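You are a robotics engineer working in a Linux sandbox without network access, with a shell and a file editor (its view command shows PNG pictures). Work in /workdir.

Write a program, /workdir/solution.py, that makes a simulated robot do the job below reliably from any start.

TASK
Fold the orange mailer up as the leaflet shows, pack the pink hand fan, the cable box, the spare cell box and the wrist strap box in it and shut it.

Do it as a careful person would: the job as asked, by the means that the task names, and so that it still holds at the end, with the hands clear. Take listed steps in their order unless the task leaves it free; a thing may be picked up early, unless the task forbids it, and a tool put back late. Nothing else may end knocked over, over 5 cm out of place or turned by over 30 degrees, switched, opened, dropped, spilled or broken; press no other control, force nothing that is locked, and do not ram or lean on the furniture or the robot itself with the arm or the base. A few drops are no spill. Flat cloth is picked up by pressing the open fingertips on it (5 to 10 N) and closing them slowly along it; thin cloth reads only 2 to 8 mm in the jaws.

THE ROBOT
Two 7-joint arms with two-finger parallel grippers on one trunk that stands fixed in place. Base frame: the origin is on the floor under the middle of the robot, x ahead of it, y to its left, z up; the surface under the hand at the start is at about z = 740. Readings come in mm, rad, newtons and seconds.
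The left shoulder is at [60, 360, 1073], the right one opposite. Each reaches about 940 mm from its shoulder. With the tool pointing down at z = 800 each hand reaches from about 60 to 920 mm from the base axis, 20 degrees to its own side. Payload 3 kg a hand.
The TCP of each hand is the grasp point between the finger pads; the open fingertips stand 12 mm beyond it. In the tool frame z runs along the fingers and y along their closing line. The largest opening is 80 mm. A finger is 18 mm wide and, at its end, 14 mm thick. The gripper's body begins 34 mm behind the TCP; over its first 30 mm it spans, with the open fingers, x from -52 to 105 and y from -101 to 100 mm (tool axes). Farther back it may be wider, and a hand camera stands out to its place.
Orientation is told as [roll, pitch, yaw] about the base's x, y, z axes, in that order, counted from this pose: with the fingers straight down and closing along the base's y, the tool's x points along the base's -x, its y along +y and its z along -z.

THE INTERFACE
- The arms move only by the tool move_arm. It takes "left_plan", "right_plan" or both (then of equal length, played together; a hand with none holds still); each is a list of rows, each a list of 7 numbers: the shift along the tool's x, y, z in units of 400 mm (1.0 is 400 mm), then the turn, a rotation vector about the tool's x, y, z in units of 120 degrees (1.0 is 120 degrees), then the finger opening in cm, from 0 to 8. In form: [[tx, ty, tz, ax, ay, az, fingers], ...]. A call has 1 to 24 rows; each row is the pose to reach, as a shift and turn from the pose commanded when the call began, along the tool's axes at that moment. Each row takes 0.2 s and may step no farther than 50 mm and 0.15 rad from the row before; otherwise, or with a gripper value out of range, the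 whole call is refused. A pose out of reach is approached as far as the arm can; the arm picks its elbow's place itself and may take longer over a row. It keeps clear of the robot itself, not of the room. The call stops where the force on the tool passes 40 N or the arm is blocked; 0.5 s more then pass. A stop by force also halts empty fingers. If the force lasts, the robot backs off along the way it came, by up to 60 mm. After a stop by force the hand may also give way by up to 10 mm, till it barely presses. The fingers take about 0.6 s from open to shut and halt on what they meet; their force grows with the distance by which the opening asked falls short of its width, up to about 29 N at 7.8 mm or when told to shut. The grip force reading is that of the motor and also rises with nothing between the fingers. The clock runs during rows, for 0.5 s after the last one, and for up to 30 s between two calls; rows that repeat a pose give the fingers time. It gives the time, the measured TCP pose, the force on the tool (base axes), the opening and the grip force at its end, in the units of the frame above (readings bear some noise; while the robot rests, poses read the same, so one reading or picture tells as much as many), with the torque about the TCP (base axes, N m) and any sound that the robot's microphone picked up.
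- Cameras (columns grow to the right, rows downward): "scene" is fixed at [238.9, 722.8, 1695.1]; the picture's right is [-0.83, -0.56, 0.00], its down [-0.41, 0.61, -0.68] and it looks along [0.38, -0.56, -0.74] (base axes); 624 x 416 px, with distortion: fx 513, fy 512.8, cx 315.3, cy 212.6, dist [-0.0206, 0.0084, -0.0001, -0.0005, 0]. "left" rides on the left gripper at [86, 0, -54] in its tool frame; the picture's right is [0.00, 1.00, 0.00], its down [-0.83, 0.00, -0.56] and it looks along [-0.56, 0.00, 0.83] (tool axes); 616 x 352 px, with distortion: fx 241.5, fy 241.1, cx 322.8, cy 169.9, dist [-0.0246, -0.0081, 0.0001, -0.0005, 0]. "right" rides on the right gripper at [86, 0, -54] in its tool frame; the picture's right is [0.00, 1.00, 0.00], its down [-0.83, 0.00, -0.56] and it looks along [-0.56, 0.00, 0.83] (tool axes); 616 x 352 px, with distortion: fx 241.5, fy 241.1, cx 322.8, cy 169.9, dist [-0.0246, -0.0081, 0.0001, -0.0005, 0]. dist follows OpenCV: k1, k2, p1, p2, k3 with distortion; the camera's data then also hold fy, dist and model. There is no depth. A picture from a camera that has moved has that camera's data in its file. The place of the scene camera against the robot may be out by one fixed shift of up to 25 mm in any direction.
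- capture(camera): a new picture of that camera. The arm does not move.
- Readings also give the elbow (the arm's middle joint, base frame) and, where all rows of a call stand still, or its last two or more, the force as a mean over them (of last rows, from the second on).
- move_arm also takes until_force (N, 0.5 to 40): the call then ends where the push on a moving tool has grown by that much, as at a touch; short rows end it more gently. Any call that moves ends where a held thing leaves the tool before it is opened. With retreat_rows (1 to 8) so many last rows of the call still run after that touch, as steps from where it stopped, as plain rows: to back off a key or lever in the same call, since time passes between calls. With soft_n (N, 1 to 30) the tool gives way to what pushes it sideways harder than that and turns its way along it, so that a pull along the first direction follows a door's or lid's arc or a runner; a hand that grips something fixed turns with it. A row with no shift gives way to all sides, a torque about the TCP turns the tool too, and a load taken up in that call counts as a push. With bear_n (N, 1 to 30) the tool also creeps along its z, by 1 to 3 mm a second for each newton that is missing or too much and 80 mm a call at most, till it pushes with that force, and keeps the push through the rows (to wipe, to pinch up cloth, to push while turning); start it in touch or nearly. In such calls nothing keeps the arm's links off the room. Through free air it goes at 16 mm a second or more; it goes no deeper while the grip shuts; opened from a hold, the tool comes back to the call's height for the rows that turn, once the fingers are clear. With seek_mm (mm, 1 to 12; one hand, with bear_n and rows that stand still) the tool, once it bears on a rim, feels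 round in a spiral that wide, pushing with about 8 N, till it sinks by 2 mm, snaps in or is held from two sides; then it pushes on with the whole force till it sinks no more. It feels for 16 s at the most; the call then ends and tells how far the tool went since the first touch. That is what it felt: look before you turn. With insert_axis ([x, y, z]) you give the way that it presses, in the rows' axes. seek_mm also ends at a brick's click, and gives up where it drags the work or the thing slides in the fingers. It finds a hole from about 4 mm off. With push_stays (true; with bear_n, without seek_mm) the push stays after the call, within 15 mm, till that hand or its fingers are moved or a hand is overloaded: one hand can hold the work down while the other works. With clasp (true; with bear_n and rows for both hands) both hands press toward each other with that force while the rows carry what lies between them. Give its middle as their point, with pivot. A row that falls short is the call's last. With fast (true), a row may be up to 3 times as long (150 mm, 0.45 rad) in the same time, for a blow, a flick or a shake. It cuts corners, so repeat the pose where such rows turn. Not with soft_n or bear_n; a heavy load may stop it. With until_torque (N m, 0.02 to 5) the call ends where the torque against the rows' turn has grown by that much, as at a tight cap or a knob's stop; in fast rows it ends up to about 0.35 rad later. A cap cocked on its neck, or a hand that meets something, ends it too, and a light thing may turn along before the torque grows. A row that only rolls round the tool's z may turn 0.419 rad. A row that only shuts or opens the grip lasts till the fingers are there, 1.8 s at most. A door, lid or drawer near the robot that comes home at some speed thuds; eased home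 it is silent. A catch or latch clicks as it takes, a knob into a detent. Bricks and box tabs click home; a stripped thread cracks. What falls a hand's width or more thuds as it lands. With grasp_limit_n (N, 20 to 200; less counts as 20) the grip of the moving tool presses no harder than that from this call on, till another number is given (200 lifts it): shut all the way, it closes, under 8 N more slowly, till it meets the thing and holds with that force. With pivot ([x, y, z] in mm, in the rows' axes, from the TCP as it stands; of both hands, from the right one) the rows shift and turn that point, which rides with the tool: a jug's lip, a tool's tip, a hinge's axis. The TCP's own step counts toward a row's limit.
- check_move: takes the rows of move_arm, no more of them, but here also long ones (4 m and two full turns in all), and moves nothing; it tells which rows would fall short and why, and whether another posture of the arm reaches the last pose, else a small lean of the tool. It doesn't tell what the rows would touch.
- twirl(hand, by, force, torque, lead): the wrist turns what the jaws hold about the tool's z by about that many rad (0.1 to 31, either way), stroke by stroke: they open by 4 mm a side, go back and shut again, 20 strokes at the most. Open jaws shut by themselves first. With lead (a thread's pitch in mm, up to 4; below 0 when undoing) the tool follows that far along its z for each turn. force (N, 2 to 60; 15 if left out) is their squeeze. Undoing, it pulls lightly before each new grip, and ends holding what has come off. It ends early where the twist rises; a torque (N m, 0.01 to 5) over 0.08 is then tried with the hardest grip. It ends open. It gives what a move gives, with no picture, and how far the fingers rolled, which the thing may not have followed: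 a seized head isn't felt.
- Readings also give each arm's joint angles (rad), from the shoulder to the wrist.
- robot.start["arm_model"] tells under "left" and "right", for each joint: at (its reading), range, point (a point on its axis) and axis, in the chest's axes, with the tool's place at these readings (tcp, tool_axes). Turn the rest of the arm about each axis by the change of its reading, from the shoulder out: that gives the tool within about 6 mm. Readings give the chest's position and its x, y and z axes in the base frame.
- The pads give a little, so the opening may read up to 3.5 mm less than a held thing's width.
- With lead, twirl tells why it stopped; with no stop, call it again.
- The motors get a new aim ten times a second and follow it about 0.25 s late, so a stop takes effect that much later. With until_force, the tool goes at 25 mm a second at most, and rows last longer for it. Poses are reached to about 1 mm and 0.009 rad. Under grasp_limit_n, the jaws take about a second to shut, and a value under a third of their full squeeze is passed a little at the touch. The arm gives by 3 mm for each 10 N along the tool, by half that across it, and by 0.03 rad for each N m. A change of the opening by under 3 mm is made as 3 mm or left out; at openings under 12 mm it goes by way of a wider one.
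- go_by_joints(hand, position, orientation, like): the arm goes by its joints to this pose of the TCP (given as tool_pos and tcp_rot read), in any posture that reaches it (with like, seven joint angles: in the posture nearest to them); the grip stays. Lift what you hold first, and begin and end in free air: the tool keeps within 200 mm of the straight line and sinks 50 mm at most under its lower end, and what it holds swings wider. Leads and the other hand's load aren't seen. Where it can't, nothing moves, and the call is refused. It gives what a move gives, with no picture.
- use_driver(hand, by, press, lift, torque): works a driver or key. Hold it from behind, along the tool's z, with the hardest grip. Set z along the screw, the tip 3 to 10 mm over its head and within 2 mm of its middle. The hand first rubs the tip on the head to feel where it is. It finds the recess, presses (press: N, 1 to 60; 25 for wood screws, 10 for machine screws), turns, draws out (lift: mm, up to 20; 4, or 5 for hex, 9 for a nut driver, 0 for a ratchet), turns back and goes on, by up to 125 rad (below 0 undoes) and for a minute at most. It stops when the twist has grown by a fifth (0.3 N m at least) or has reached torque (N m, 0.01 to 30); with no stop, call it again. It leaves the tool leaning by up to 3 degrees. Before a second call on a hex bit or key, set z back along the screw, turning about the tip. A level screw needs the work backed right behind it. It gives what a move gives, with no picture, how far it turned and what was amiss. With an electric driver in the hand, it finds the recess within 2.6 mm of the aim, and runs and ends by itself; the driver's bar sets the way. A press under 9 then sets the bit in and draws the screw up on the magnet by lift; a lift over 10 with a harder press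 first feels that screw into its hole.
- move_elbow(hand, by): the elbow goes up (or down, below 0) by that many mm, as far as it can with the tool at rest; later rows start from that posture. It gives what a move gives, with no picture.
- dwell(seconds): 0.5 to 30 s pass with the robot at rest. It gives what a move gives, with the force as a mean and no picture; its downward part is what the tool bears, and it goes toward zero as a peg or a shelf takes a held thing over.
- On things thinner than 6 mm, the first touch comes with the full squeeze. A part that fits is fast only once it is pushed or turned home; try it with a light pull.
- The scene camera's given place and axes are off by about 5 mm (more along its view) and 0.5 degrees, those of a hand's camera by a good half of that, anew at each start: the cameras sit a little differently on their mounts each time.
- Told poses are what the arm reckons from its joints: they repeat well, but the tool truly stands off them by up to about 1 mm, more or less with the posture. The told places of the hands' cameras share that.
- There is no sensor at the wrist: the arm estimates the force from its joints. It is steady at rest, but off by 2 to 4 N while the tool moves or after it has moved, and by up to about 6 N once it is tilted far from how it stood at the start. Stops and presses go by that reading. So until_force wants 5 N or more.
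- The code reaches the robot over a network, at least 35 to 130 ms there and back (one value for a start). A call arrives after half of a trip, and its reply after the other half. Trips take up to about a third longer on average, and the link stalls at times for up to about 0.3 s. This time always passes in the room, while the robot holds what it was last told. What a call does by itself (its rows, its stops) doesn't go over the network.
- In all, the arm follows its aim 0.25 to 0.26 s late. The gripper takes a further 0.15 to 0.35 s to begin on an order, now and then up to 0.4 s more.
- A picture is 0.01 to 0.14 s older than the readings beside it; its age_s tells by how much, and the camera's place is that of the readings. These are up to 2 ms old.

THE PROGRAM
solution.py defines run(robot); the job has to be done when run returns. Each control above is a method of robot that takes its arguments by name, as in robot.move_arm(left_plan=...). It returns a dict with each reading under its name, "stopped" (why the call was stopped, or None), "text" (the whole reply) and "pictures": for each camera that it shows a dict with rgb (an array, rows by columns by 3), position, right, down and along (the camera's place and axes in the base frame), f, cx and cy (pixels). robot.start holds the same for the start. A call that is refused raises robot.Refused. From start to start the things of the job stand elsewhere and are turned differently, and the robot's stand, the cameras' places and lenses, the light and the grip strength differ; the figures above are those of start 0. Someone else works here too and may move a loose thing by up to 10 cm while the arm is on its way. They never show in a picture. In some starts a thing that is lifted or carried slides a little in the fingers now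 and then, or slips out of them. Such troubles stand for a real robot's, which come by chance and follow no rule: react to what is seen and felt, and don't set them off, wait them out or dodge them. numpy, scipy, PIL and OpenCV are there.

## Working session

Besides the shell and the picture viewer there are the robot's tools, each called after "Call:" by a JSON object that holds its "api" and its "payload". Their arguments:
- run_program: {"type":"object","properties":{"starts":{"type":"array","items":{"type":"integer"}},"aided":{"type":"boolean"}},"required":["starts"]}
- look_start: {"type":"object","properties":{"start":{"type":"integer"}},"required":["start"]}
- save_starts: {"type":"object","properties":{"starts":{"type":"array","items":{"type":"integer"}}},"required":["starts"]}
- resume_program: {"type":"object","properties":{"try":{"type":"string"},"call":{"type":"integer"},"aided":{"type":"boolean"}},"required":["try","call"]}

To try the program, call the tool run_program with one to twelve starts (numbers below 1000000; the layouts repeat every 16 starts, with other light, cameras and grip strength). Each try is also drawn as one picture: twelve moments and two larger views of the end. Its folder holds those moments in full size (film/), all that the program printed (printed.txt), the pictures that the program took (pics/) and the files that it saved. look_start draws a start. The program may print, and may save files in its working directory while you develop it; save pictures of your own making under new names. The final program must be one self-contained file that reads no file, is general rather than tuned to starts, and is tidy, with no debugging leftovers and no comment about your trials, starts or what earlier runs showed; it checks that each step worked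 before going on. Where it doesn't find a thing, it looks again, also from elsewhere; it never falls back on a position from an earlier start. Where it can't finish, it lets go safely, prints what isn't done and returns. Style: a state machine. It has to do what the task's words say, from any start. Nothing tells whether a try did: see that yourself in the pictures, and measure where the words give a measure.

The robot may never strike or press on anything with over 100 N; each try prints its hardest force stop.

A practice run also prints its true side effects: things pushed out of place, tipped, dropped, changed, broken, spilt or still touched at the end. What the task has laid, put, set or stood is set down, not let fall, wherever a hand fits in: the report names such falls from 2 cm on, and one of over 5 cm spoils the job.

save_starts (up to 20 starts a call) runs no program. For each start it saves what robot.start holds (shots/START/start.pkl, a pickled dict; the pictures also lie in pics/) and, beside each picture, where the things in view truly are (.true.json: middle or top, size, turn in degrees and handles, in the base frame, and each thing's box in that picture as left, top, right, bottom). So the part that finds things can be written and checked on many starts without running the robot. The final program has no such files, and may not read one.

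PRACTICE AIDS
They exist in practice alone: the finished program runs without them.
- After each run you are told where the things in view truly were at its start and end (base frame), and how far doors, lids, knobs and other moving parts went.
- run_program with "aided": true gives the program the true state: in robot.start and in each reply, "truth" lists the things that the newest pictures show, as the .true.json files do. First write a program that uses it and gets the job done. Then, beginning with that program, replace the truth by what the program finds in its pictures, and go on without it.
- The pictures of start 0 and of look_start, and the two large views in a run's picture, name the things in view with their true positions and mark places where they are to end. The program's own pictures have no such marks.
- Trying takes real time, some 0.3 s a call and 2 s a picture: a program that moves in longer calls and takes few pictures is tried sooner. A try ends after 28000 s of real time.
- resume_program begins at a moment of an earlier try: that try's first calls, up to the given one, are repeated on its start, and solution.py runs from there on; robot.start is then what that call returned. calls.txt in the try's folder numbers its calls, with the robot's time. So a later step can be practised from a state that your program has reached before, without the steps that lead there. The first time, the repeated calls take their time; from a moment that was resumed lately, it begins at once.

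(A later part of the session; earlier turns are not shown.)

View /workdir/v/e.png

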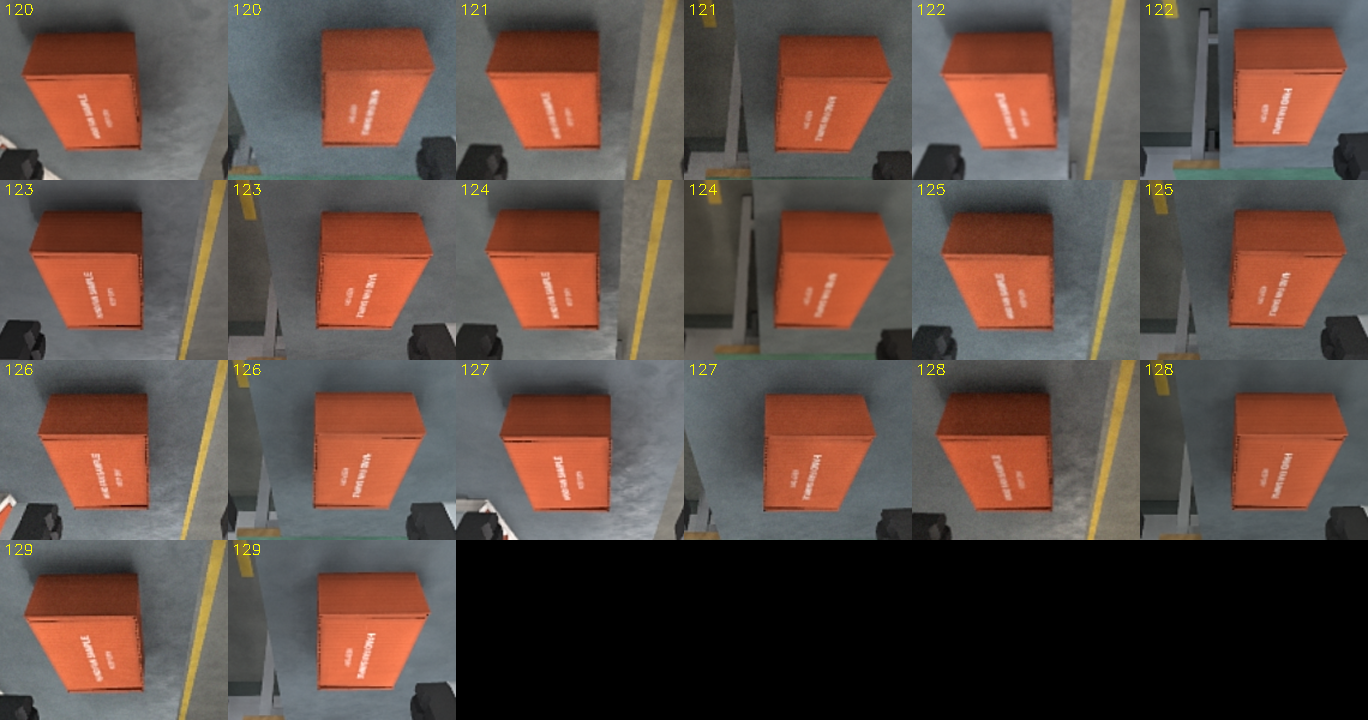

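Call:
{"api": "run_program", "payload": {"starts": [130,131,132,133,134,135,1002,2003,3004,4005]}}

```text
start 130: the program ran to its end; ended at 969 s after 516 calls; force stops 0; side effects: none; picture: runs/081_start130/film.png
truly, at the start (base frame, mm): orange mailer middle [527.0, -2.0, 741.0], turned -83.0 degrees; pink hand fan middle [553.0, 292.0, 765.0], turned 5.0 degrees; orange mailer inside top [531.0, -2.0, 743.0], turned -83.0 degrees; cable box middle [605.0, -384.0, 750.0], turned 115.0 degrees; spare cell box middle [510.0, -324.0, 752.0], turned -164.0 degrees; wrist strap box middle [711.0, -302.0, 749.0], turned 172.0 degrees; orange mailer right inner wall middle [556.0, -232.0, 741.0], turned to 0.0 degrees (shut 90.0, open 0.0); orange mailer left back ear middle [614.0, 151.0, 741.0], turned to 0.0 degrees (shut 90.0, open 0.0); orange mailer left lid wing middle [722.0, 154.0, 741.0], turned to 0.0 degrees (shut 90.0, open 0.0); orange mailer right wall top middle [551.0, -192.0, 741.0], turned to 0.0 degrees (shut 90.0, open 0.0); orange mailer back wall middle [633.0, 11.0, 741.0], turned to -0.0 degrees (shut 90.0, open 0.0); orange mailer right outer wall middle [546.0, -152.0, 741.0], turned to 0.0 degrees (shut 90.0, open 0.0); orange mailer lid middle [737.0, 24.0, 741.0], turned to 0.0 degrees (shut 90.0, open 0.0); orange mailer right front ear middle [441.0, -155.0, 741.0], turned to -0.0 degrees (shut 90.0, open 0.0); orange mailer left outer wall middle [509.0, 148.0, 741.0], turned to 0.0 degrees (shut 90.0, open 0.0); orange mailer left wall top middle [503.0, 188.0, 741.0], turned to 0.0 degrees (shut 90.0, open 0.0)
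truly, at the end (base frame, mm): orange mailer right wall top middle [501.0, -81.0, 817.0], turned to 89.1 degrees (shut 90.0, open 0.0); orange mailer left wall top middle [497.0, 140.0, 817.0], turned to 89.8 degrees (shut 90.0, open 0.0); orange mailer right outer wall middle [501.0, -84.0, 779.0], turned to 89.6 degrees (shut 90.0, open 0.0); orange mailer left outer wall middle [497.0, 143.0, 779.0], turned to 89.6 degrees (shut 90.0, open 0.0); orange mailer left lid wing middle [498.0, 132.0, 786.0], turned to 89.2 degrees (shut 90.0, open 0.0); orange mailer right inner wall middle [501.0, -77.0, 780.0], turned to 90.3 degrees (shut 90.0, open 0.0); orange mailer left inner wall middle [497.0, 136.0, 780.0], turned to 89.7 degrees (shut 90.0, open 0.0); orange mailer lid middle [499.0, 30.0, 814.0], turned to 91.1 degrees (shut 90.0, open 0.0); orange mailer front wall middle [429.0, 28.0, 779.0], turned to 89.3 degrees (shut 90.0, open 0.0); blue cell middle [713.0, 626.0, 776.0], turned -93.0 degrees; mailer leaflet middle [908.0, 425.0, 873.0], turned -86.0 degrees
truly, parts that move: orange mailer right inner wall turns from 90 (shut) to 0 (open) degrees: 0 at the start, 0 to 108.9 on the way, 90.3 at the end; orange mailer left back ear turns from 90 (shut) to 0 (open) degrees: 0 at the start, -22.9 to 142.4 on the way, 89.6 at the end; orange mailer left lid wing turns from 90 (shut) to 0 (open) degrees: 0 at the start, 0 to 143.2 on the way, 89.2 at the end; orange mailer right wall top turns from 90 (shut) to 0 (open) degrees: 0 at the start, 0 to 92.7 on the way, 89.1 at the end; orange mailer back wall turns from 90 (shut) to 0 (open) degrees: -0 at the start, -0 to 145.8 on the way, 90.9 at the end; orange mailer right outer wall turns from 90 (shut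) to 0 (open) degrees: 0 at the start, 0 to 90.3 on the way, 89.6 at the end; orange mailer lid turns from 90 (shut) to 0 (open) degrees: 0 at the start, -1.5 to 91.1 on the way, 91.1 at the end; orange mailer right front ear turns from 90 (shut) to 0 (open) degrees: -0 at the start, -20.9 to 147.7 on the way, 89.6 at the end

start 131: the program ran to its end; ended at 1016 s after 553 calls; force stops 0; side effects: none; picture: runs/081_start131/film.png
truly, at the start (base frame, mm): orange mailer middle [529.0, -70.0, 741.0], turned -80.0 degrees; pink hand fan middle [519.0, 318.0, 765.0], turned 23.0 degrees; orange mailer inside top [533.0, -69.0, 743.0], turned -80.0 degrees; cable box middle [405.0, -319.0, 750.0], turned 150.0 degrees; spare cell box middle [495.0, -412.0, 752.0], turned -121.0 degrees; wrist strap box middle [686.0, -330.0, 749.0], turned -100.0 degrees; orange mailer left outer wall middle [502.0, 79.0, 741.0], turned to 0.0 degrees (shut 90.0, open 0.0); orange mailer left wall top middle [495.0, 119.0, 741.0], turned to 0.0 degrees (shut 90.0, open 0.0); orange mailer right inner wall middle [571.0, -298.0, 741.0], turned to 0.0 degrees (shut 90.0, open 0.0); orange mailer left front ear middle [401.0, 50.0, 741.0], turned to -0.0 degrees (shut 90.0, open 0.0); orange mailer left inner wall middle [488.0, 159.0, 741.0], turned to 0.0 degrees (shut 90.0, open 0.0); orange mailer left back ear middle [608.0, 88.0, 741.0], turned to 0.0 degrees (shut 90.0, open 0.0); orange mailer right wall top middle [564.0, -258.0, 741.0], turned to 0.0 degrees (shut 90.0, open 0.0); orange mailer front wall middle [425.0, -89.0, 741.0], turned to 0.0 degrees (shut 90.0, open 0.0); orange mailer back wall middle [634.0, -51.0, 741.0], turned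 to -0.0 degrees (shut 90.0, open 0.0); orange mailer right outer wall middle [557.0, -218.0, 741.0], turned to -0.0 degrees (shut 90.0, open 0.0)
truly, at the end (base frame, mm): orange mailer right wall top middle [511.0, -118.0, 817.0], turned to 89.5 degrees (shut 90.0, open 0.0); orange mailer left wall top middle [507.0, 102.0, 817.0], turned to 89.8 degrees (shut 90.0, open 0.0); orange mailer right outer wall middle [512.0, -121.0, 779.0], turned to 89.6 degrees (shut 90.0, open 0.0); orange mailer left outer wall middle [507.0, 106.0, 779.0], turned to 89.6 degrees (shut 90.0, open 0.0); orange mailer right inner wall middle [511.0, -114.0, 780.0], turned to 90.0 degrees (shut 90.0, open 0.0); orange mailer left lid wing middle [508.0, 94.0, 786.0], turned to 89.2 degrees (shut 90.0, open 0.0); orange mailer left inner wall middle [507.0, 98.0, 780.0], turned to 89.7 degrees (shut 90.0, open 0.0); mailer leaflet middle [829.0, 387.0, 873.0], turned -92.0 degrees; orange mailer lid middle [510.0, -8.0, 814.0], turned to 91.2 degrees (shut 90.0, open 0.0); blue cell middle [613.0, 576.0, 776.0], turned -93.0 degrees; orange bush middle [470.0, 576.0, 748.0], turned -91.0 degrees; orange mailer front wall middle [440.0, -9.0, 779.0], turned to 89.4 degrees (shut 90.0, open 0.0); thumb nut middle [403.0, 575.0, 750.0], turned -85.0 degrees; blue cell middle [613.0, 644.0, 776.0], turned -85.0 degrees; speed knob middle [542.0, 646.0, 751.0], turned -96.0 degrees; orange bush middle [473.0, 647.0, 748.0], turned -91.0 degrees
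truly, parts that move: orange mailer left outer wall turns from 90 (shut) to 0 (open) degrees: 0 at the start, -0.5 to 90.3 on the way, 89.6 at the end; orange mailer left wall top turns from 90 (shut) to 0 (open) degrees: 0 at the start, 0 to 99.2 on the way, 89.8 at the end; orange mailer right inner wall turns from 90 (shut) to 0 (open) degrees: 0 at the start, 0 to 106.4 on the way, 90 at the end; orange mailer left front ear turns from 90 (shut) to 0 (open) degrees: -0 at the start, -21 to 147.2 on the way, 89.6 at the end; orange mailer left inner wall turns from 90 (shut) to 0 (open) degrees: 0 at the start, 0 to 105.7 on the way, 89.7 at the end; orange mailer left back ear turns from 90 (shut) to 0 (open) degrees: 0 at the start, -21.6 to 140.6 on the way, 89.6 at the end; orange mailer right wall top turns from 90 (shut) to 0 (open) degrees: 0 at the start, 0 to 89.8 on the way, 89.5 at the end; orange mailer front wall turns from 90 (shut) to 0 (open) degrees: 0 at the start, 0 to 144.2 on the way, 89.4 at the end
Backing off: stopped in row 5 (right hand): the held thing left the tool; the commanded pose is now the measured one

start 132: the program ran to its end; ended at 1085 s after 575 calls; force stops 3, the hardest at 40 N; side effects: none; picture: runs/081_start132/film.png
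truly, at the start (base frame, mm): orange mailer middle [568.0, -195.0, 741.0], turned 26.0 degrees; pink hand fan middle [511.0, 243.0, 765.0], turned -5.0 degrees; orange mailer inside top [566.0, -192.0, 743.0], turned 26.0 degrees; cable box middle [355.0, -462.0, 750.0], turned -136.0 degrees; spare cell box middle [483.0, -420.0, 752.0], turned 161.0 degrees; wrist strap box middle [550.0, -507.0, 749.0], turned -84.0 degrees; orange mailer right back ear middle [649.0, -39.0, 741.0], turned to 0.0 degrees (shut 90.0, open 0.0); orange mailer left inner wall middle [359.0, -296.0, 741.0], turned to 0.0 degrees (shut 90.0, open 0.0); orange mailer right lid wing middle [593.0, 53.0, 741.0], turned to 0.0 degrees (shut 90.0, open 0.0); orange mailer left wall top middle [395.0, -279.0, 741.0], turned to 0.0 degrees (shut 90.0, open 0.0); orange mailer left front ear middle [486.0, -351.0, 741.0], turned to -0.0 degrees (shut 90.0, open 0.0); orange mailer right outer wall middle [704.0, -130.0, 741.0], turned to 0.0 degrees (shut 90.0, open 0.0); orange mailer left outer wall middle [432.0, -261.0, 741.0], turned to 0.0 degrees (shut 90.0, open 0.0); orange mailer right wall top middle [741.0, -112.0, 741.0], turned to 0.0 degrees (shut 90.0, open 0.0); orange mailer back wall middle [521.0, -99.0, 741.0], turned to -0.0 degrees (shut 90.0, open 0.0); orange mailer right inner wall middle [777.0, -94.0, 741.0], turned to 0.0 degrees (shut 90.0, open 0.0)
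truly, at the end (base frame, mm): orange mailer right wall top middle [443.0, -182.0, 817.0], turned to 89.0 degrees (shut 90.0, open 0.0); orange mailer left wall top middle [438.0, 38.0, 817.0], turned to 90.2 degrees (shut 90.0, open 0.0); orange mailer right outer wall middle [443.0, -186.0, 779.0], turned to 89.6 degrees (shut 90.0, open 0.0); orange mailer left outer wall middle [438.0, 41.0, 779.0], turned to 89.6 degrees (shut 90.0, open 0.0); orange mailer left lid wing middle [439.0, 30.0, 786.0], turned to 89.2 degrees (shut 90.0, open 0.0); orange mailer right inner wall middle [443.0, -179.0, 780.0], turned to 90.5 degrees (shut 90.0, open 0.0); orange mailer left inner wall middle [438.0, 34.0, 779.0], turned to 89.3 degrees (shut 90.0, open 0.0); mailer leaflet middle [778.0, 336.0, 873.0], turned -100.0 degrees; orange mailer lid middle [441.0, -72.0, 814.0], turned to 91.1 degrees (shut 90.0, open 0.0); orange mailer front wall middle [371.0, -74.0, 779.0], turned to 89.3 degrees (shut 90.0, open 0.0); blue cell middle [563.0, 576.0, 776.0], turned -93.0 degrees
truly, parts that move: orange mailer right back ear turns from 90 (shut) to 0 (open) degrees: 0 at the start, -22 to 141.3 on the way, 89.6 at the end; orange mailer left inner wall turns from 90 (shut) to 0 (open) degrees: 0 at the start, 0 to 108.1 on the way, 89.3 at the end; orange mailer right lid wing turns from 90 (shut) to 0 (open) degrees: 0 at the start, 0 to 144.5 on the way, 89.2 at the end; orange mailer left wall top turns from 90 (shut) to 0 (open) degrees: 0 at the start, 0 to 99.6 on the way, 90.2 at the end; orange mailer left front ear turns from 90 (shut) to 0 (open) degrees: -0 at the start, -23.7 to 145.2 on the way, 89.6 at the end; orange mailer right outer wall turns from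 90 (shut) to 0 (open) degrees: 0 at the start, 0 to 90.3 on the way, 89.6 at the end; orange mailer left outer wall turns from 90 (shut) to 0 (open) degrees: 0 at the start, -0.5 to 90.3 on the way, 89.6 at the end; orange mailer right wall top turns from 90 (shut) to 0 (open) degrees: 0 at the start, 0 to 89.4 on the way, 89 at the end
Backing off: stopped in row 5 (left hand): the force on the tool passed its limit at 40 N (the readings are from after the stop); the commanded pose is now the measured one
Backing off: stopped in row 8 (left hand): the force on the tool passed its limit at 40 N (the readings are from after the stop); the commanded pose is now the measured one
Backing off: stopped in row 4 (left hand): the force on the tool passed its limit at 40 N (the readings are from after the stop); the commanded pose is now the measured one

start 133: the program ran to its end; ended at 1306 s after 877 calls; force stops 0; side effects: none; picture: runs/081_start133/film.png
truly, at the start (base frame, mm): orange mailer middle [456.0, -127.0, 741.0], turned -53.0 degrees; pink hand fan middle [479.0, 262.0, 765.0], turned -13.0 degrees; orange mailer inside top [460.0, -124.0, 743.0], turned -53.0 degrees; cable box middle [478.0, -395.0, 750.0], turned 32.0 degrees; spare cell box middle [384.0, -424.0, 752.0], turned 145.0 degrees; wrist strap box middle [610.0, -498.0, 749.0], turned -165.0 degrees; orange mailer back wall middle [542.0, -63.0, 741.0], turned to -0.0 degrees (shut 90.0, open 0.0); orange mailer lid middle [626.0, 0.0, 741.0], turned to -0.0 degrees (shut 90.0, open 0.0); orange mailer left back ear middle [456.0, 50.0, 741.0], turned to 0.0 degrees (shut 90.0, open 0.0); orange mailer left lid wing middle [549.0, 105.0, 741.0], turned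 to 0.0 degrees (shut 90.0, open 0.0); orange mailer left outer wall middle [366.0, -6.0, 741.0], turned to -0.0 degrees (shut 90.0, open 0.0); orange mailer right back ear middle [625.0, -177.0, 741.0], turned to 0.0 degrees (shut 90.0, open 0.0); orange mailer right lid wing middle [705.0, -104.0, 741.0], turned to 0.0 degrees (shut 90.0, open 0.0); orange mailer left wall top middle [342.0, 27.0, 741.0], turned to 0.0 degrees (shut 90.0, open 0.0); orange mailer tuck flap middle [707.0, 60.0, 741.0], turned to -0.0 degrees (shut 90.0, open 0.0); orange mailer right outer wall middle [547.0, -248.0, 741.0], turned to -0.0 degrees (shut 90.0, open 0.0)
truly, at the end (base frame, mm): orange mailer middle [499.0, -1.0, 741.0], turned -90.0 degrees; pink hand fan middle [524.0, 6.0, 768.0], turned -89.0 degrees; orange mailer inside top [503.0, -1.0, 743.0], turned -90.0 degrees; cable box middle [493.0, -457.0, 750.0], turned 6.0 degrees; spare cell box middle [477.0, 66.0, 755.0], turned 177.0 degrees; orange mailer right lid wing middle [568.0, -132.0, 885.0], turned to 0.1 degrees (shut 90.0, open 0.0); orange mailer left lid wing middle [569.0, 129.0, 885.0], turned to 0.1 degrees (shut 90.0, open 0.0); orange mailer right wall top middle [498.0, -111.0, 816.0], turned to 90.7 degrees (shut 90.0, open 0.0); orange mailer left wall top middle [499.0, 109.0, 816.0], turned to 91.1 degrees (shut 90.0, open 0.0); orange mailer tuck flap middle [567.0, -1.0, 985.0], turned to 3.1 degrees (shut 90.0, open 0.0); orange mailer right outer wall middle [498.0, -114.0, 779.0], turned to 89.6 degrees (shut 90.0, open 0.0); orange mailer left outer wall middle [499.0, 113.0, 779.0], turned to 89.6 degrees (shut 90.0, open 0.0); orange mailer right inner wall middle [498.0, -107.0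, 779.0], turned to 88.8 degrees (shut 90.0, open 0.0); orange mailer left inner wall middle [499.0, 106.0, 779.0], turned to 88.3 degrees (shut 90.0, open 0.0); orange mailer lid middle [569.0, -1.0, 884.0], turned to 0.5 degrees (shut 90.0, open 0.0); mailer leaflet middle [809.0, 394.0, 873.0], turned -87.0 degrees
truly, parts that move: orange mailer back wall turns from 90 (shut) to 0 (open) degrees: -0 at the start, -0 to 146.7 on the way, 89.3 at the end; orange mailer lid turns from 90 (shut) to 0 (open) degrees: -0 at the start, -0 to 7.2 on the way, 0.5 at the end; orange mailer left back ear turns from 90 (shut) to 0 (open) degrees: 0 at the start, -25.5 to 141.4 on the way, 89.6 at the end; orange mailer left lid wing turns from 90 (shut) to 0 (open) degrees: 0 at the start, 0 to 0.1 on the way, 0.1 at the end; orange mailer left outer wall turns from 90 (shut) to 0 (open) degrees: -0 at the start, -0.2 to 90.2 on the way, 89.6 at the end; orange mailer right back ear turns from 90 (shut) to 0 (open) degrees: 0 at the start, -25.5 to 142.5 on the way, 89.6 at the end; orange mailer right lid wing turns from 90 (shut) to 0 (open) degrees: 0 at the start, 0 to 0.1 on the way, 0.1 at the end; orange mailer left wall top turns from 90 (shut) to 0 (open) degrees: 0 at the start, 0 to 99.5 on the way, 91.1 at the end
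Backing off: the cable box is no longer there
Backing off: the cable box is no longer there
Backing off: the cable box is no longer there
Backing off: the cable box is no longer there
Backing off: the cable box is no longer there
Backing off: the cable box is no longer there
Backing off: the cable box is no longer there
Backing off: the cable box is no longer there
Backing off: the cable box is no longer there
Backing off: the cable box is no longer there
Backing off: the cable box is no longer there
Backing off: the cable box is no longer there
Not done: the cable box is not packed, the wrist strap box is not packed, the mailer is not shut

start 134: the program ran to its end; ended at 980 s after 520 calls; force stops 0; side effects: none; picture: runs/081_start134/film.png
truly, at the start (base frame, mm): orange mailer middle [535.0, -44.0, 741.0], turned -117.0 degrees; pink hand fan middle [511.0, 290.0, 765.0], turned -20.0 degrees; orange mailer inside top [539.0, -46.0, 743.0], turned -117.0 degrees; cable box middle [484.0, -512.0, 750.0], turned 135.0 degrees; spare cell box middle [584.0, -453.0, 752.0], turned 48.0 degrees; wrist strap box middle [388.0, -394.0, 749.0], turned -59.0 degrees; orange mailer left back ear middle [693.0, 35.0, 741.0], turned to 0.0 degrees (shut 90.0, open 0.0); orange mailer left outer wall middle [603.0, 91.0, 741.0], turned to 0.0 degrees (shut 90.0, open 0.0); orange mailer back wall middle [630.0, -92.0, 741.0], turned to -0.0 degrees (shut 90.0, open 0.0); orange mailer left wall top middle [622.0, 127.0, 741.0], turned to 0.0 degrees (shut 90.0, open 0.0); orange mailer left lid wing middle [783.0, -24.0, 741.0], turned to 0.0 degrees (shut 90.0, open 0.0); orange mailer left inner wall middle [640.0, 163.0, 741.0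], turned to 0.0 degrees (shut 90.0, open 0.0); orange mailer lid middle [724.0, -139.0, 741.0], turned to -0.0 degrees (shut 90.0, open 0.0); orange mailer left front ear middle [505.0, 130.0, 741.0], turned to -0.0 degrees (shut 90.0, open 0.0); orange mailer front wall middle [440.0, 4.0, 741.0], turned to 0.0 degrees (shut 90.0, open 0.0); orange mailer right back ear middle [565.0, -217.0, 741.0], turned to 0.0 degrees (shut 90.0, open 0.0)
truly, at the end (base frame, mm): orange mailer left wall top middle [505.0, 105.0, 816.0], turned to 92.3 degrees (shut 90.0, open 0.0); orange mailer right wall top middle [505.0, -115.0, 817.0], turned to 89.4 degrees (shut 90.0, open 0.0); orange mailer left outer wall middle [505.0, 109.0, 779.0], turned to 89.7 degrees (shut 90.0, open 0.0); orange mailer right outer wall middle [505.0, -118.0, 779.0], turned to 89.6 degrees (shut 90.0, open 0.0); orange mailer left lid wing middle [505.0, 98.0, 786.0], turned to 89.2 degrees (shut 90.0, open 0.0); orange mailer left inner wall middle [505.0, 102.0, 779.0], turned to 87.1 degrees (shut 90.0, open 0.0); orange mailer right inner wall middle [505.0, -111.0, 780.0], turned to 90.0 degrees (shut 90.0, open 0.0); orange mailer lid middle [505.0, -5.0, 814.0], turned to 91.0 degrees (shut 90.0, open 0.0); orange bush middle [520.0, 576.0, 748.0], turned -91.0 degrees; thumb nut middle [453.0, 575.0, 750.0], turned -85.0 degrees; blue cell middle [663.0, 576.0, 776.0], turned -93.0 degrees; orange mailer front wall middle [436.0, -5.0, 779.0], turned to 89.4 degrees (shut 90.0, open 0.0); mailer leaflet middle [880.0, 382.0, 873.0], turned -79.0 degrees; orange bush middle [523.0, 647.0, 748.0], turned -91.0 degrees; speed knob middle [592.0, 646.0, 751.0], turned -96.0 degrees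; blue cell middle [663.0, 644.0, 776.0], turned -85.0 degrees
truly, parts that move: orange mailer left back ear turns from 90 (shut) to 0 (open) degrees: 0 at the start, -22.7 to 143.4 on the way, 89.6 at the end; orange mailer left outer wall turns from 90 (shut) to 0 (open) degrees: 0 at the start, 0 to 90.3 on the way, 89.7 at the end; orange mailer back wall turns from 90 (shut) to 0 (open) degrees: -0 at the start, -0 to 145.8 on the way, 90.9 at the end; orange mailer left wall top turns from 90 (shut) to 0 (open) degrees: 0 at the start, 0 to 99.4 on the way, 92.3 at the end; orange mailer left lid wing turns from 90 (shut) to 0 (open) degrees: 0 at the start, 0 to 144.8 on the way, 89.2 at the end; orange mailer left inner wall turns from 90 (shut) to 0 (open) degrees: 0 at the start, 0 to 107 on the way, 87.1 at the end; orange mailer lid turns from 90 (shut) to 0 (open) degrees: -0 at the start, -1.8 to 91.3 on the way, 91 at the end; orange mailer left front ear turns from 90 (shut) to 0 (open) degrees: -0 at the start, -22.1 to 144.8 on the way, 89.6 at the end

start 135: the program ran to its end; ended at 951 s after 491 calls; force stops 0; side effects: none; picture: runs/081_start135/film.png
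truly, at the start (base frame, mm): orange mailer middle [437.0, -15.0, 741.0], turned -116.0 degrees; pink hand fan middle [506.0, 347.0, 765.0], turned 24.0 degrees; orange mailer inside top [440.0, -17.0, 743.0], turned -116.0 degrees; cable box middle [532.0, -436.0, 750.0], turned 131.0 degrees; spare cell box middle [432.0, -381.0, 752.0], turned -42.0 degrees; wrist strap box middle [533.0, -353.0, 749.0], turned -120.0 degrees; orange mailer left inner wall middle [540.0, 193.0, 741.0], turned to 0.0 degrees (shut 90.0, open 0.0); orange mailer left wall top middle [522.0, 157.0, 741.0], turned to 0.0 degrees (shut 90.0, open 0.0); orange mailer left back ear middle [594.0, 65.0, 741.0], turned to 0.0 degrees (shut 90.0, open 0.0); orange mailer left outer wall middle [504.0, 120.0, 741.0], turned to 0.0 degrees (shut 90.0, open 0.0); orange mailer right back ear middle [468.0, -188.0, 741.0], turned to 0.0 degrees (shut 90.0, open 0.0); orange mailer left lid wing middle [685.0, 8.0, 741.0], turned to 0.0 degrees (shut 90.0, open 0.0); orange mailer right inner wall middle [334.0, -223.0, 741.0], turned to 0.0 degrees (shut 90.0, open 0.0); orange mailer right lid wing middle [569.0, -226.0, 741.0], turned to 0.0 degrees (shut 90.0, open 0.0); orange mailer right wall top middle [352.0, -187.0, 741.0], turned to 0.0 degrees (shut 90.0, open 0.0); orange mailer right outer wall middle [370.0, -150.0, 741.0], turned to -0.0 degrees (shut 90.0, open 0.0)
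truly, at the end (base frame, mm): orange mailer left wall top middle [445.0, 105.0, 816.0], turned to 92.6 degrees (shut 90.0, open 0.0); orange mailer right wall top middle [442.0, -115.0, 817.0], turned to 88.2 degrees (shut 90.0, open 0.0); orange mailer left outer wall middle [445.0, 108.0, 779.0], turned to 89.7 degrees (shut 90.0, open 0.0); orange mailer right outer wall middle [442.0, -119.0, 779.0], turned to 89.6 degrees (shut 90.0, open 0.0); orange mailer left lid wing middle [446.0, 97.0, 786.0], turned to 89.2 degrees (shut 90.0, open 0.0); orange mailer left inner wall middle [445.0, 101.0, 779.0], turned to 86.9 degrees (shut 90.0, open 0.0); orange mailer right inner wall middle [442.0, -111.0, 780.0], turned to 91.2 degrees (shut 90.0, open 0.0); mailer leaflet middle [734.0, 422.0, 873.0], turned -87.0 degrees; orange mailer lid middle [444.0, -5.0, 814.0], turned to 91.2 degrees (shut 90.0, open 0.0); orange mailer back wall middle [512.0, -6.0, 779.0], turned to 90.7 degrees (shut 90.0, open 0.0); orange mailer front wall middle [374.0, -4.0, 779.0], turned to 89.3 degrees (shut 90.0, open 0.0); blue cell middle [563.0, 626.0, 776.0], turned -93.0 degrees
truly, parts that move: orange mailer left inner wall turns from 90 (shut) to 0 (open) degrees: 0 at the start, 0 to 105.6 on the way, 86.9 at the end; orange mailer left wall top turns from 90 (shut) to 0 (open) degrees: 0 at the start, 0 to 99.5 on the way, 92.6 at the end; orange mailer left back ear turns from 90 (shut) to 0 (open) degrees: 0 at the start, -20.6 to 140.6 on the way, 89.6 at the end; orange mailer left outer wall turns from 90 (shut) to 0 (open) degrees: 0 at the start, 0 to 90.3 on the way, 89.7 at the end; orange mailer right back ear turns from 90 (shut) to 0 (open) degrees: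 0 at the start, -20.6 to 140.5 on the way, 89.6 at the end; orange mailer left lid wing turns from 90 (shut) to 0 (open) degrees: 0 at the start, 0 to 144.4 on the way, 89.2 at the end; orange mailer right inner wall turns from 90 (shut) to 0 (open) degrees: 0 at the start, 0 to 117.8 on the way, 91.2 at the end; orange mailer right lid wing turns from 90 (shut) to 0 (open) degrees: 0 at the start, 0 to 143.2 on the way, 89.2 at the end

start 1002: the program ran to its end; ended at 1001 s after 524 calls; force stops 0; side effects: none; picture: runs/081_start1002/film.png
truly, at the start (base frame, mm): orange mailer middle [533.0, 34.0, 741.0], turned -73.0 degrees; pink hand fan middle [520.0, 448.0, 765.0], turned -6.0 degrees; orange mailer inside top [537.0, 35.0, 743.0], turned -73.0 degrees; cable box middle [483.0, -345.0, 750.0], turned -144.0 degrees; spare cell box middle [638.0, -340.0, 752.0], turned -91.0 degrees; wrist strap box middle [762.0, -208.0, 749.0], turned 129.0 degrees; orange mailer left back ear middle [592.0, 200.0, 741.0], turned to 0.0 degrees (shut 90.0, open 0.0); orange mailer right inner wall middle [601.0, -188.0, 741.0], turned to 0.0 degrees (shut 90.0, open 0.0); orange mailer left lid wing middle [697.0, 221.0, 741.0], turned to 0.0 degrees (shut 90.0, open 0.0); orange mailer right wall top middle [589.0, -149.0, 741.0], turned to 0.0 degrees (shut 90.0, open 0.0); orange mailer left wall top middle [476.0, 217.0, 741.0], turned to 0.0 degrees (shut 90.0, open 0.0); orange mailer left outer wall middle [488.0, 178.0, 741.0], turned to 0.0 degrees (shut 90.0, open 0.0); orange mailer left inner wall middle [464.0, 256.0, 741.0], turned to 0.0 degrees (shut 90.0, open 0.0); orange mailer right outer wall middle [577.0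, -110.0, 741.0], turned to -0.0 degrees (shut 90.0, open 0.0); orange mailer right front ear middle [474.0, -132.0, 741.0], turned to -0.0 degrees (shut 90.0, open 0.0); orange mailer back wall middle [635.0, 65.0, 741.0], turned to -0.0 degrees (shut 90.0, open 0.0)
truly, at the end (base frame, mm): orange mailer left wall top middle [496.0, 118.0, 817.0], turned to 89.9 degrees (shut 90.0, open 0.0); orange mailer right wall top middle [501.0, -103.0, 816.0], turned to 92.6 degrees (shut 90.0, open 0.0); orange mailer left outer wall middle [495.0, 121.0, 779.0], turned to 89.6 degrees (shut 90.0, open 0.0); orange mailer right outer wall middle [501.0, -106.0, 779.0], turned to 89.7 degrees (shut 90.0, open 0.0); orange mailer left lid wing middle [496.0, 110.0, 786.0], turned to 89.2 degrees (shut 90.0, open 0.0); orange mailer left inner wall middle [496.0, 114.0, 780.0], turned to 89.6 degrees (shut 90.0, open 0.0); orange mailer right inner wall middle [501.0, -99.0, 779.0], turned to 86.9 degrees (shut 90.0, open 0.0); orange mailer lid middle [499.0, 8.0, 814.0], turned to 91.2 degrees (shut 90.0, open 0.0); orange mailer front wall middle [429.0, 6.0, 779.0], turned to 89.3 degrees (shut 90.0, open 0.0); head barrel middle [611.0, -651.0, 762.0], turned -86.0 degrees
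truly, parts that move: orange mailer left back ear turns from 90 (shut) to 0 (open) degrees: 0 at the start, -22.5 to 142.3 on the way, 89.6 at the end; orange mailer right inner wall turns from 90 (shut) to 0 (open) degrees: 0 at the start, 0 to 119.2 on the way, 86.9 at the end; orange mailer left lid wing turns from 90 (shut) to 0 (open) degrees: 0 at the start, 0 to 144.1 on the way, 89.2 at the end; orange mailer right wall top turns from 90 (shut) to 0 (open) degrees: 0 at the start, 0 to 92.6 on the way, 92.6 at the end; orange mailer left wall top turns from 90 (shut) to 0 (open) degrees: 0 at the start, 0 to 99.4 on the way, 89.9 at the end; orange mailer left outer wall turns from 90 (shut) to 0 (open) degrees: 0 at the start, 0 to 90.3 on the way, 89.6 at the end; orange mailer left inner wall turns from 90 (shut) to 0 (open) degrees: 0 at the start, -0.1 to 106.5 on the way, 89.6 at the end; orange mailer right outer wall turns from 90 (shut) to 0 (open) degrees: -0 at the start, -0 to 90.3 on the way, 89.7 at the end

start 2003: the program ran to its end; ended at 1292 s after 887 calls; force stops 1, the hardest at 40 N; side effects: none; picture: runs/081_start2003/film.png
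truly, at the start (base frame, mm): orange mailer middle [529.0, -70.0, 741.0], turned -80.0 degrees; pink hand fan middle [519.0, 318.0, 765.0], turned 23.0 degrees; orange mailer inside top [533.0, -69.0, 743.0], turned -80.0 degrees; cable box middle [405.0, -319.0, 750.0], turned 150.0 degrees; spare cell box middle [495.0, -412.0, 752.0], turned -121.0 degrees; wrist strap box middle [686.0, -330.0, 749.0], turned -100.0 degrees; orange mailer left outer wall middle [502.0, 79.0, 741.0], turned to 0.0 degrees (shut 90.0, open 0.0); orange mailer left wall top middle [495.0, 119.0, 741.0], turned to 0.0 degrees (shut 90.0, open 0.0); orange mailer left front ear middle [401.0, 50.0, 741.0], turned to -0.0 degrees (shut 90.0, open 0.0); orange mailer left inner wall middle [488.0, 159.0, 741.0], turned to 0.0 degrees (shut 90.0, open 0.0); orange mailer left back ear middle [608.0, 88.0, 741.0], turned to 0.0 degrees (shut 90.0, open 0.0); orange mailer front wall middle [425.0, -89.0, 741.0], turned to 0.0 degrees (shut 90.0, open 0.0); orange mailer back wall middle [634.0, -51.0, 741.0], turned to -0.0 degrees (shut 90.0, open 0.0); orange mailer right front ear middle [451.0, -228.0, 741.0], turned to -0.0 degrees (shut 90.0, open 0.0); orange mailer right inner wall middle [571.0, -298.0, 741.0], turned to 0.0 degrees (shut 90.0, open 0.0); orange mailer right wall top middle [564.0, -258.0, 741.0], turned to 0.0 degrees (shut 90.0, open 0.0)
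truly, at the end (base frame, mm): orange mailer middle [500.0, -22.0, 741.0], turned -90.0 degrees; pink hand fan middle [526.0, -15.0, 768.0], turned -90.0 degrees; orange mailer inside top [504.0, -22.0, 743.0], turned -90.0 degrees; cable box middle [391.0, -333.0, 750.0], turned 174.0 degrees; spare cell box middle [476.0, 44.0, 755.0], turned -178.0 degrees; wrist strap box middle [686.0, -330.0, 749.0], turned -100.0 degrees; orange mailer left lid wing middle [570.0, 109.0, 885.0], turned to 0.1 degrees (shut 90.0, open 0.0); orange mailer right lid wing middle [570.0, -152.0, 885.0], turned to 0.1 degrees (shut 90.0, open 0.0); orange mailer right wall top middle [500.0, -132.0, 817.0], turned to 88.6 degrees (shut 90.0, open 0.0); orange mailer left wall top middle [499.0, 89.0, 816.0], turned to 92.6 degrees (shut 90.0, open 0.0); orange mailer tuck flap middle [569.0, -21.0, 985.0], turned to 3.1 degrees (shut 90.0, open 0.0); orange mailer left outer wall middle [499.0, 92.0, 779.0], turned to 89.6 degrees (shut 90.0, open 0.0); orange mailer right outer wall middle [500.0, -135.0, 779.0], turned to 89.6 degrees (shut 90.0, open 0.0); orange mailer right inner wall middle [500.0, -128.0, 780.0], turned to 90.8 degrees (shut 90.0, open 0.0); orange mailer left inner wall middle [499.0, 85.0, 779.0], turned to 86.9 degrees (shut 90.0, open 0.0); orange mailer lid middle [570.0, -21.0, 884.0], turned to 0.3 degrees (shut 90.0, open 0.0)
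truly, parts that move: orange mailer left outer wall turns from 90 (shut) to 0 (open) degrees: 0 at the start, 0 to 90.3 on the way, 89.6 at the end; orange mailer left wall top turns from 90 (shut) to 0 (open) degrees: 0 at the start, 0 to 99.6 on the way, 92.6 at the end; orange mailer left front ear turns from 90 (shut) to 0 (open) degrees: -0 at the start, -21.6 to 146.7 on the way, 89.6 at the end; orange mailer left inner wall turns from 90 (shut) to 0 (open) degrees: 0 at the start, 0 to 106.1 on the way, 86.9 at the end; orange mailer left back ear turns from 90 (shut) to 0 (open) degrees: 0 at the start, -22.3 to 143.4 on the way, 89.6 at the end; orange mailer front wall turns from 90 (shut) to 0 (open) degrees: 0 at the start, 0 to 144.4 on the way, 89.1 at the end; orange mailer back wall turns from 90 (shut) to 0 (open) degrees: -0 at the start, -0 to 145.6 on the way, 89.3 at the end; orange mailer right front ear turns from 90 (shut) to 0 (open) degrees: -0 at the start, -21.6 to 146.8 on the way, 89.6 at the end
Backing off: the cable box is no longer there
Backing off: the cable box is no longer there
Backing off: the cable box is no longer there
Backing off: the cable box is no longer there
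Backing off: the cable box is no longer there
Backing off: the cable box is no longer there
Backing off: the cable box is no longer there
Backing off: the cable box is no longer there
Backing off: the cable box is no longer there
Backing off: the cable box is no longer there
Backing off: the cable box is no longer there
Backing off: the cable box is no longer there
Not done: the cable box is not packed, the wrist strap box is not packed, the mailer is not shut

start 3004: the program ran to its end; ended at 981 s after 528 calls; force stops 0; side effects: none; picture: runs/081_start3004/film.png
truly, at the start (base frame, mm): orange mailer middle [598.0, 13.0, 741.0], turned -32.0 degrees; pink hand fan middle [634.0, 423.0, 765.0], turned 5.0 degrees; orange mailer inside top [600.0, 17.0, 743.0], turned -32.0 degrees; cable box middle [476.0, -212.0, 750.0], turned 137.0 degrees; spare cell box middle [567.0, -236.0, 752.0], turned 168.0 degrees; wrist strap box middle [692.0, -299.0, 749.0], turned -134.0 degrees; orange mailer left lid wing middle [598.0, 262.0, 741.0], turned to 0.0 degrees (shut 90.0, open 0.0); orange mailer lid middle [709.0, 193.0, 741.0], turned to 0.0 degrees (shut 90.0, open 0.0); orange mailer back wall middle [654.0, 104.0, 741.0], turned to -0.0 degrees (shut 90.0, open 0.0); orange mailer left back ear middle [533.0, 177.0, 741.0], turned to 0.0 degrees (shut 90.0, open 0.0); orange mailer tuck flap middle [762.0, 279.0, 741.0], turned to -0.0 degrees (shut 90.0, open 0.0); orange mailer left outer wall middle [469.0, 93.0, 741.0], turned to -0.0 degrees (shut 90.0, open 0.0); orange mailer right lid wing middle [820.0, 125.0, 741.0], turned to 0.0 degrees (shut 90.0, open 0.0); orange mailer right front ear middle [663.0, -151.0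, 741.0], turned to -0.0 degrees (shut 90.0, open 0.0); orange mailer left wall top middle [435.0, 114.0, 741.0], turned to 0.0 degrees (shut 90.0, open 0.0); orange mailer right back ear middle [773.0, 28.0, 741.0], turned to 0.0 degrees (shut 90.0, open 0.0)
truly, at the end (base frame, mm): orange mailer left wall top middle [497.0, 116.0, 817.0], turned to 89.9 degrees (shut 90.0, open 0.0); orange mailer right wall top middle [497.0, -104.0, 816.0], turned to 93.5 degrees (shut 90.0, open 0.0); orange mailer right outer wall middle [497.0, -108.0, 779.0], turned to 89.7 degrees (shut 90.0, open 0.0); orange mailer left outer wall middle [497.0, 119.0, 779.0], turned to 89.6 degrees (shut 90.0, open 0.0); orange mailer left lid wing middle [498.0, 108.0, 786.0], turned to 89.2 degrees (shut 90.0, open 0.0); orange mailer left inner wall middle [497.0, 112.0, 780.0], turned to 89.5 degrees (shut 90.0, open 0.0); orange mailer right inner wall middle [497.0, -101.0, 779.0], turned to 85.9 degrees (shut 90.0, open 0.0); orange mailer lid middle [498.0, 6.0, 814.0], turned to 91.0 degrees (shut 90.0, open 0.0); orange mailer front wall middle [428.0, 6.0, 779.0], turned to 89.3 degrees (shut 90.0, open 0.0)
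truly, parts that move: orange mailer left lid wing turns from 90 (shut) to 0 (open) degrees: 0 at the start, 0 to 144.3 on the way, 89.2 at the end; orange mailer lid turns from 90 (shut) to 0 (open) degrees: 0 at the start, -1.8 to 91 on the way, 91 at the end; orange mailer back wall turns from 90 (shut) to 0 (open) degrees: -0 at the start, -0 to 145.5 on the way, 91 at the end; orange mailer left back ear turns from 90 (shut) to 0 (open) degrees: 0 at the start, -21.9 to 140.7 on the way, 89.6 at the end; orange mailer tuck flap turns from 90 (shut) to 0 (open) degrees: -0 at the start, -44.3 to 122 on the way, 88.7 at the end; orange mailer left outer wall turns from 90 (shut) to 0 (open) degrees: -0 at the start, -0 to 90.3 on the way, 89.6 at the end; orange mailer right lid wing turns from 90 (shut) to 0 (open) degrees: 0 at the start, 0 to 143.9 on the way, 89.2 at the end; orange mailer right front ear turns from 90 (shut) to 0 (open) degrees: -0 at the start, -22.2 to 147.2 on the way, 89.6 at the end

start 4005: the program ran to its end; ended at 1026 s after 529 calls; force stops 0; side effects: none; picture: runs/081_start4005/film.png
truly, at the start (base frame, mm): orange mailer middle [456.0, -127.0, 741.0], turned -53.0 degrees; pink hand fan middle [479.0, 262.0, 765.0], turned -13.0 degrees; orange mailer inside top [460.0, -124.0, 743.0], turned -53.0 degrees; cable box middle [478.0, -395.0, 750.0], turned 32.0 degrees; spare cell box middle [384.0, -424.0, 752.0], turned 145.0 degrees; wrist strap box middle [610.0, -498.0, 749.0], turned -165.0 degrees; orange mailer lid middle [626.0, 0.0, 741.0], turned to -0.0 degrees (shut 90.0, open 0.0); orange mailer left lid wing middle [549.0, 105.0, 741.0], turned to 0.0 degrees (shut 90.0,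 open 0.0); orange mailer back wall middle [542.0, -63.0, 741.0], turned to -0.0 degrees (shut 90.0, open 0.0); orange mailer right front ear middle [457.0, -303.0, 741.0], turned to -0.0 degrees (shut 90.0, open 0.0); orange mailer tuck flap middle [707.0, 60.0, 741.0], turned to -0.0 degrees (shut 90.0, open 0.0); orange mailer left back ear middle [456.0, 50.0, 741.0], turned to 0.0 degrees (shut 90.0, open 0.0); orange mailer right lid wing middle [705.0, -104.0, 741.0], turned to 0.0 degrees (shut 90.0, open 0.0); orange mailer right inner wall middle [595.0, -313.0, 741.0], turned to 0.0 degrees (shut 90.0, open 0.0); orange mailer right wall top middle [571.0, -280.0, 741.0], turned to 0.0 degrees (shut 90.0, open 0.0); orange mailer right back ear middle [625.0, -177.0, 741.0], turned to 0.0 degrees (shut 90.0, open 0.0)
truly, at the end (base frame, mm): orange mailer right wall top middle [506.0, -118.0, 817.0], turned to 89.8 degrees (shut 90.0, open 0.0); orange mailer left wall top middle [502.0, 102.0, 816.0], turned to 91.3 degrees (shut 90.0, open 0.0); orange mailer right outer wall middle [506.0, -122.0, 779.0], turned to 89.6 degrees (shut 90.0, open 0.0); orange mailer left outer wall middle [502.0, 106.0, 779.0], turned to 89.6 degrees (shut 90.0, open 0.0); orange mailer right inner wall middle [506.0, -114.0, 780.0], turned to 89.6 degrees (shut 90.0, open 0.0); orange mailer left lid wing middle [503.0, 94.0, 786.0], turned to 89.2 degrees (shut 90.0, open 0.0); orange mailer left inner wall middle [503.0, 98.0, 779.0], turned to 88.1 degrees (shut 90.0, open 0.0); mailer leaflet middle [809.0, 394.0, 873.0], turned -87.0 degrees; orange mailer lid middle [505.0, -8.0, 814.0], turned to 91.3 degrees (shut 90.0, open 0.0); blue cell middle [613.0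, 576.0, 776.0], turned -93.0 degrees; orange mailer front wall middle [435.0, -9.0, 779.0], turned to 89.4 degrees (shut 90.0, open 0.0)
truly, parts that move: orange mailer lid turns from 90 (shut) to 0 (open) degrees: -0 at the start, -1.7 to 91.3 on the way, 91.3 at the end; orange mailer left lid wing turns from 90 (shut) to 0 (open) degrees: 0 at the start, 0 to 143.2 on the way, 89.2 at the end; orange mailer back wall turns from 90 (shut) to 0 (open) degrees: -0 at the start, -0 to 145.3 on the way, 90.6 at the end; orange mailer right front ear turns from 90 (shut) to 0 (open) degrees: -0 at the start, -22.9 to 147.3 on the way, 89.6 at the end; orange mailer tuck flap turns from 90 (shut) to 0 (open) degrees: -0 at the start, -44.9 to 122.3 on the way, 88.3 at the end; orange mailer left back ear turns from 90 (shut) to 0 (open) degrees: 0 at the start, -21.4 to 140.8 on the way, 89.6 at the end; orange mailer right lid wing turns from 90 (shut) to 0 (open) degrees: 0 at the start, 0 to 145.7 on the way, 89.2 at the end; orange mailer right inner wall turns from 90 (shut) to 0 (open) degrees: 0 at the start, 0 to 108.7 on the way, 89.6 at the end
```

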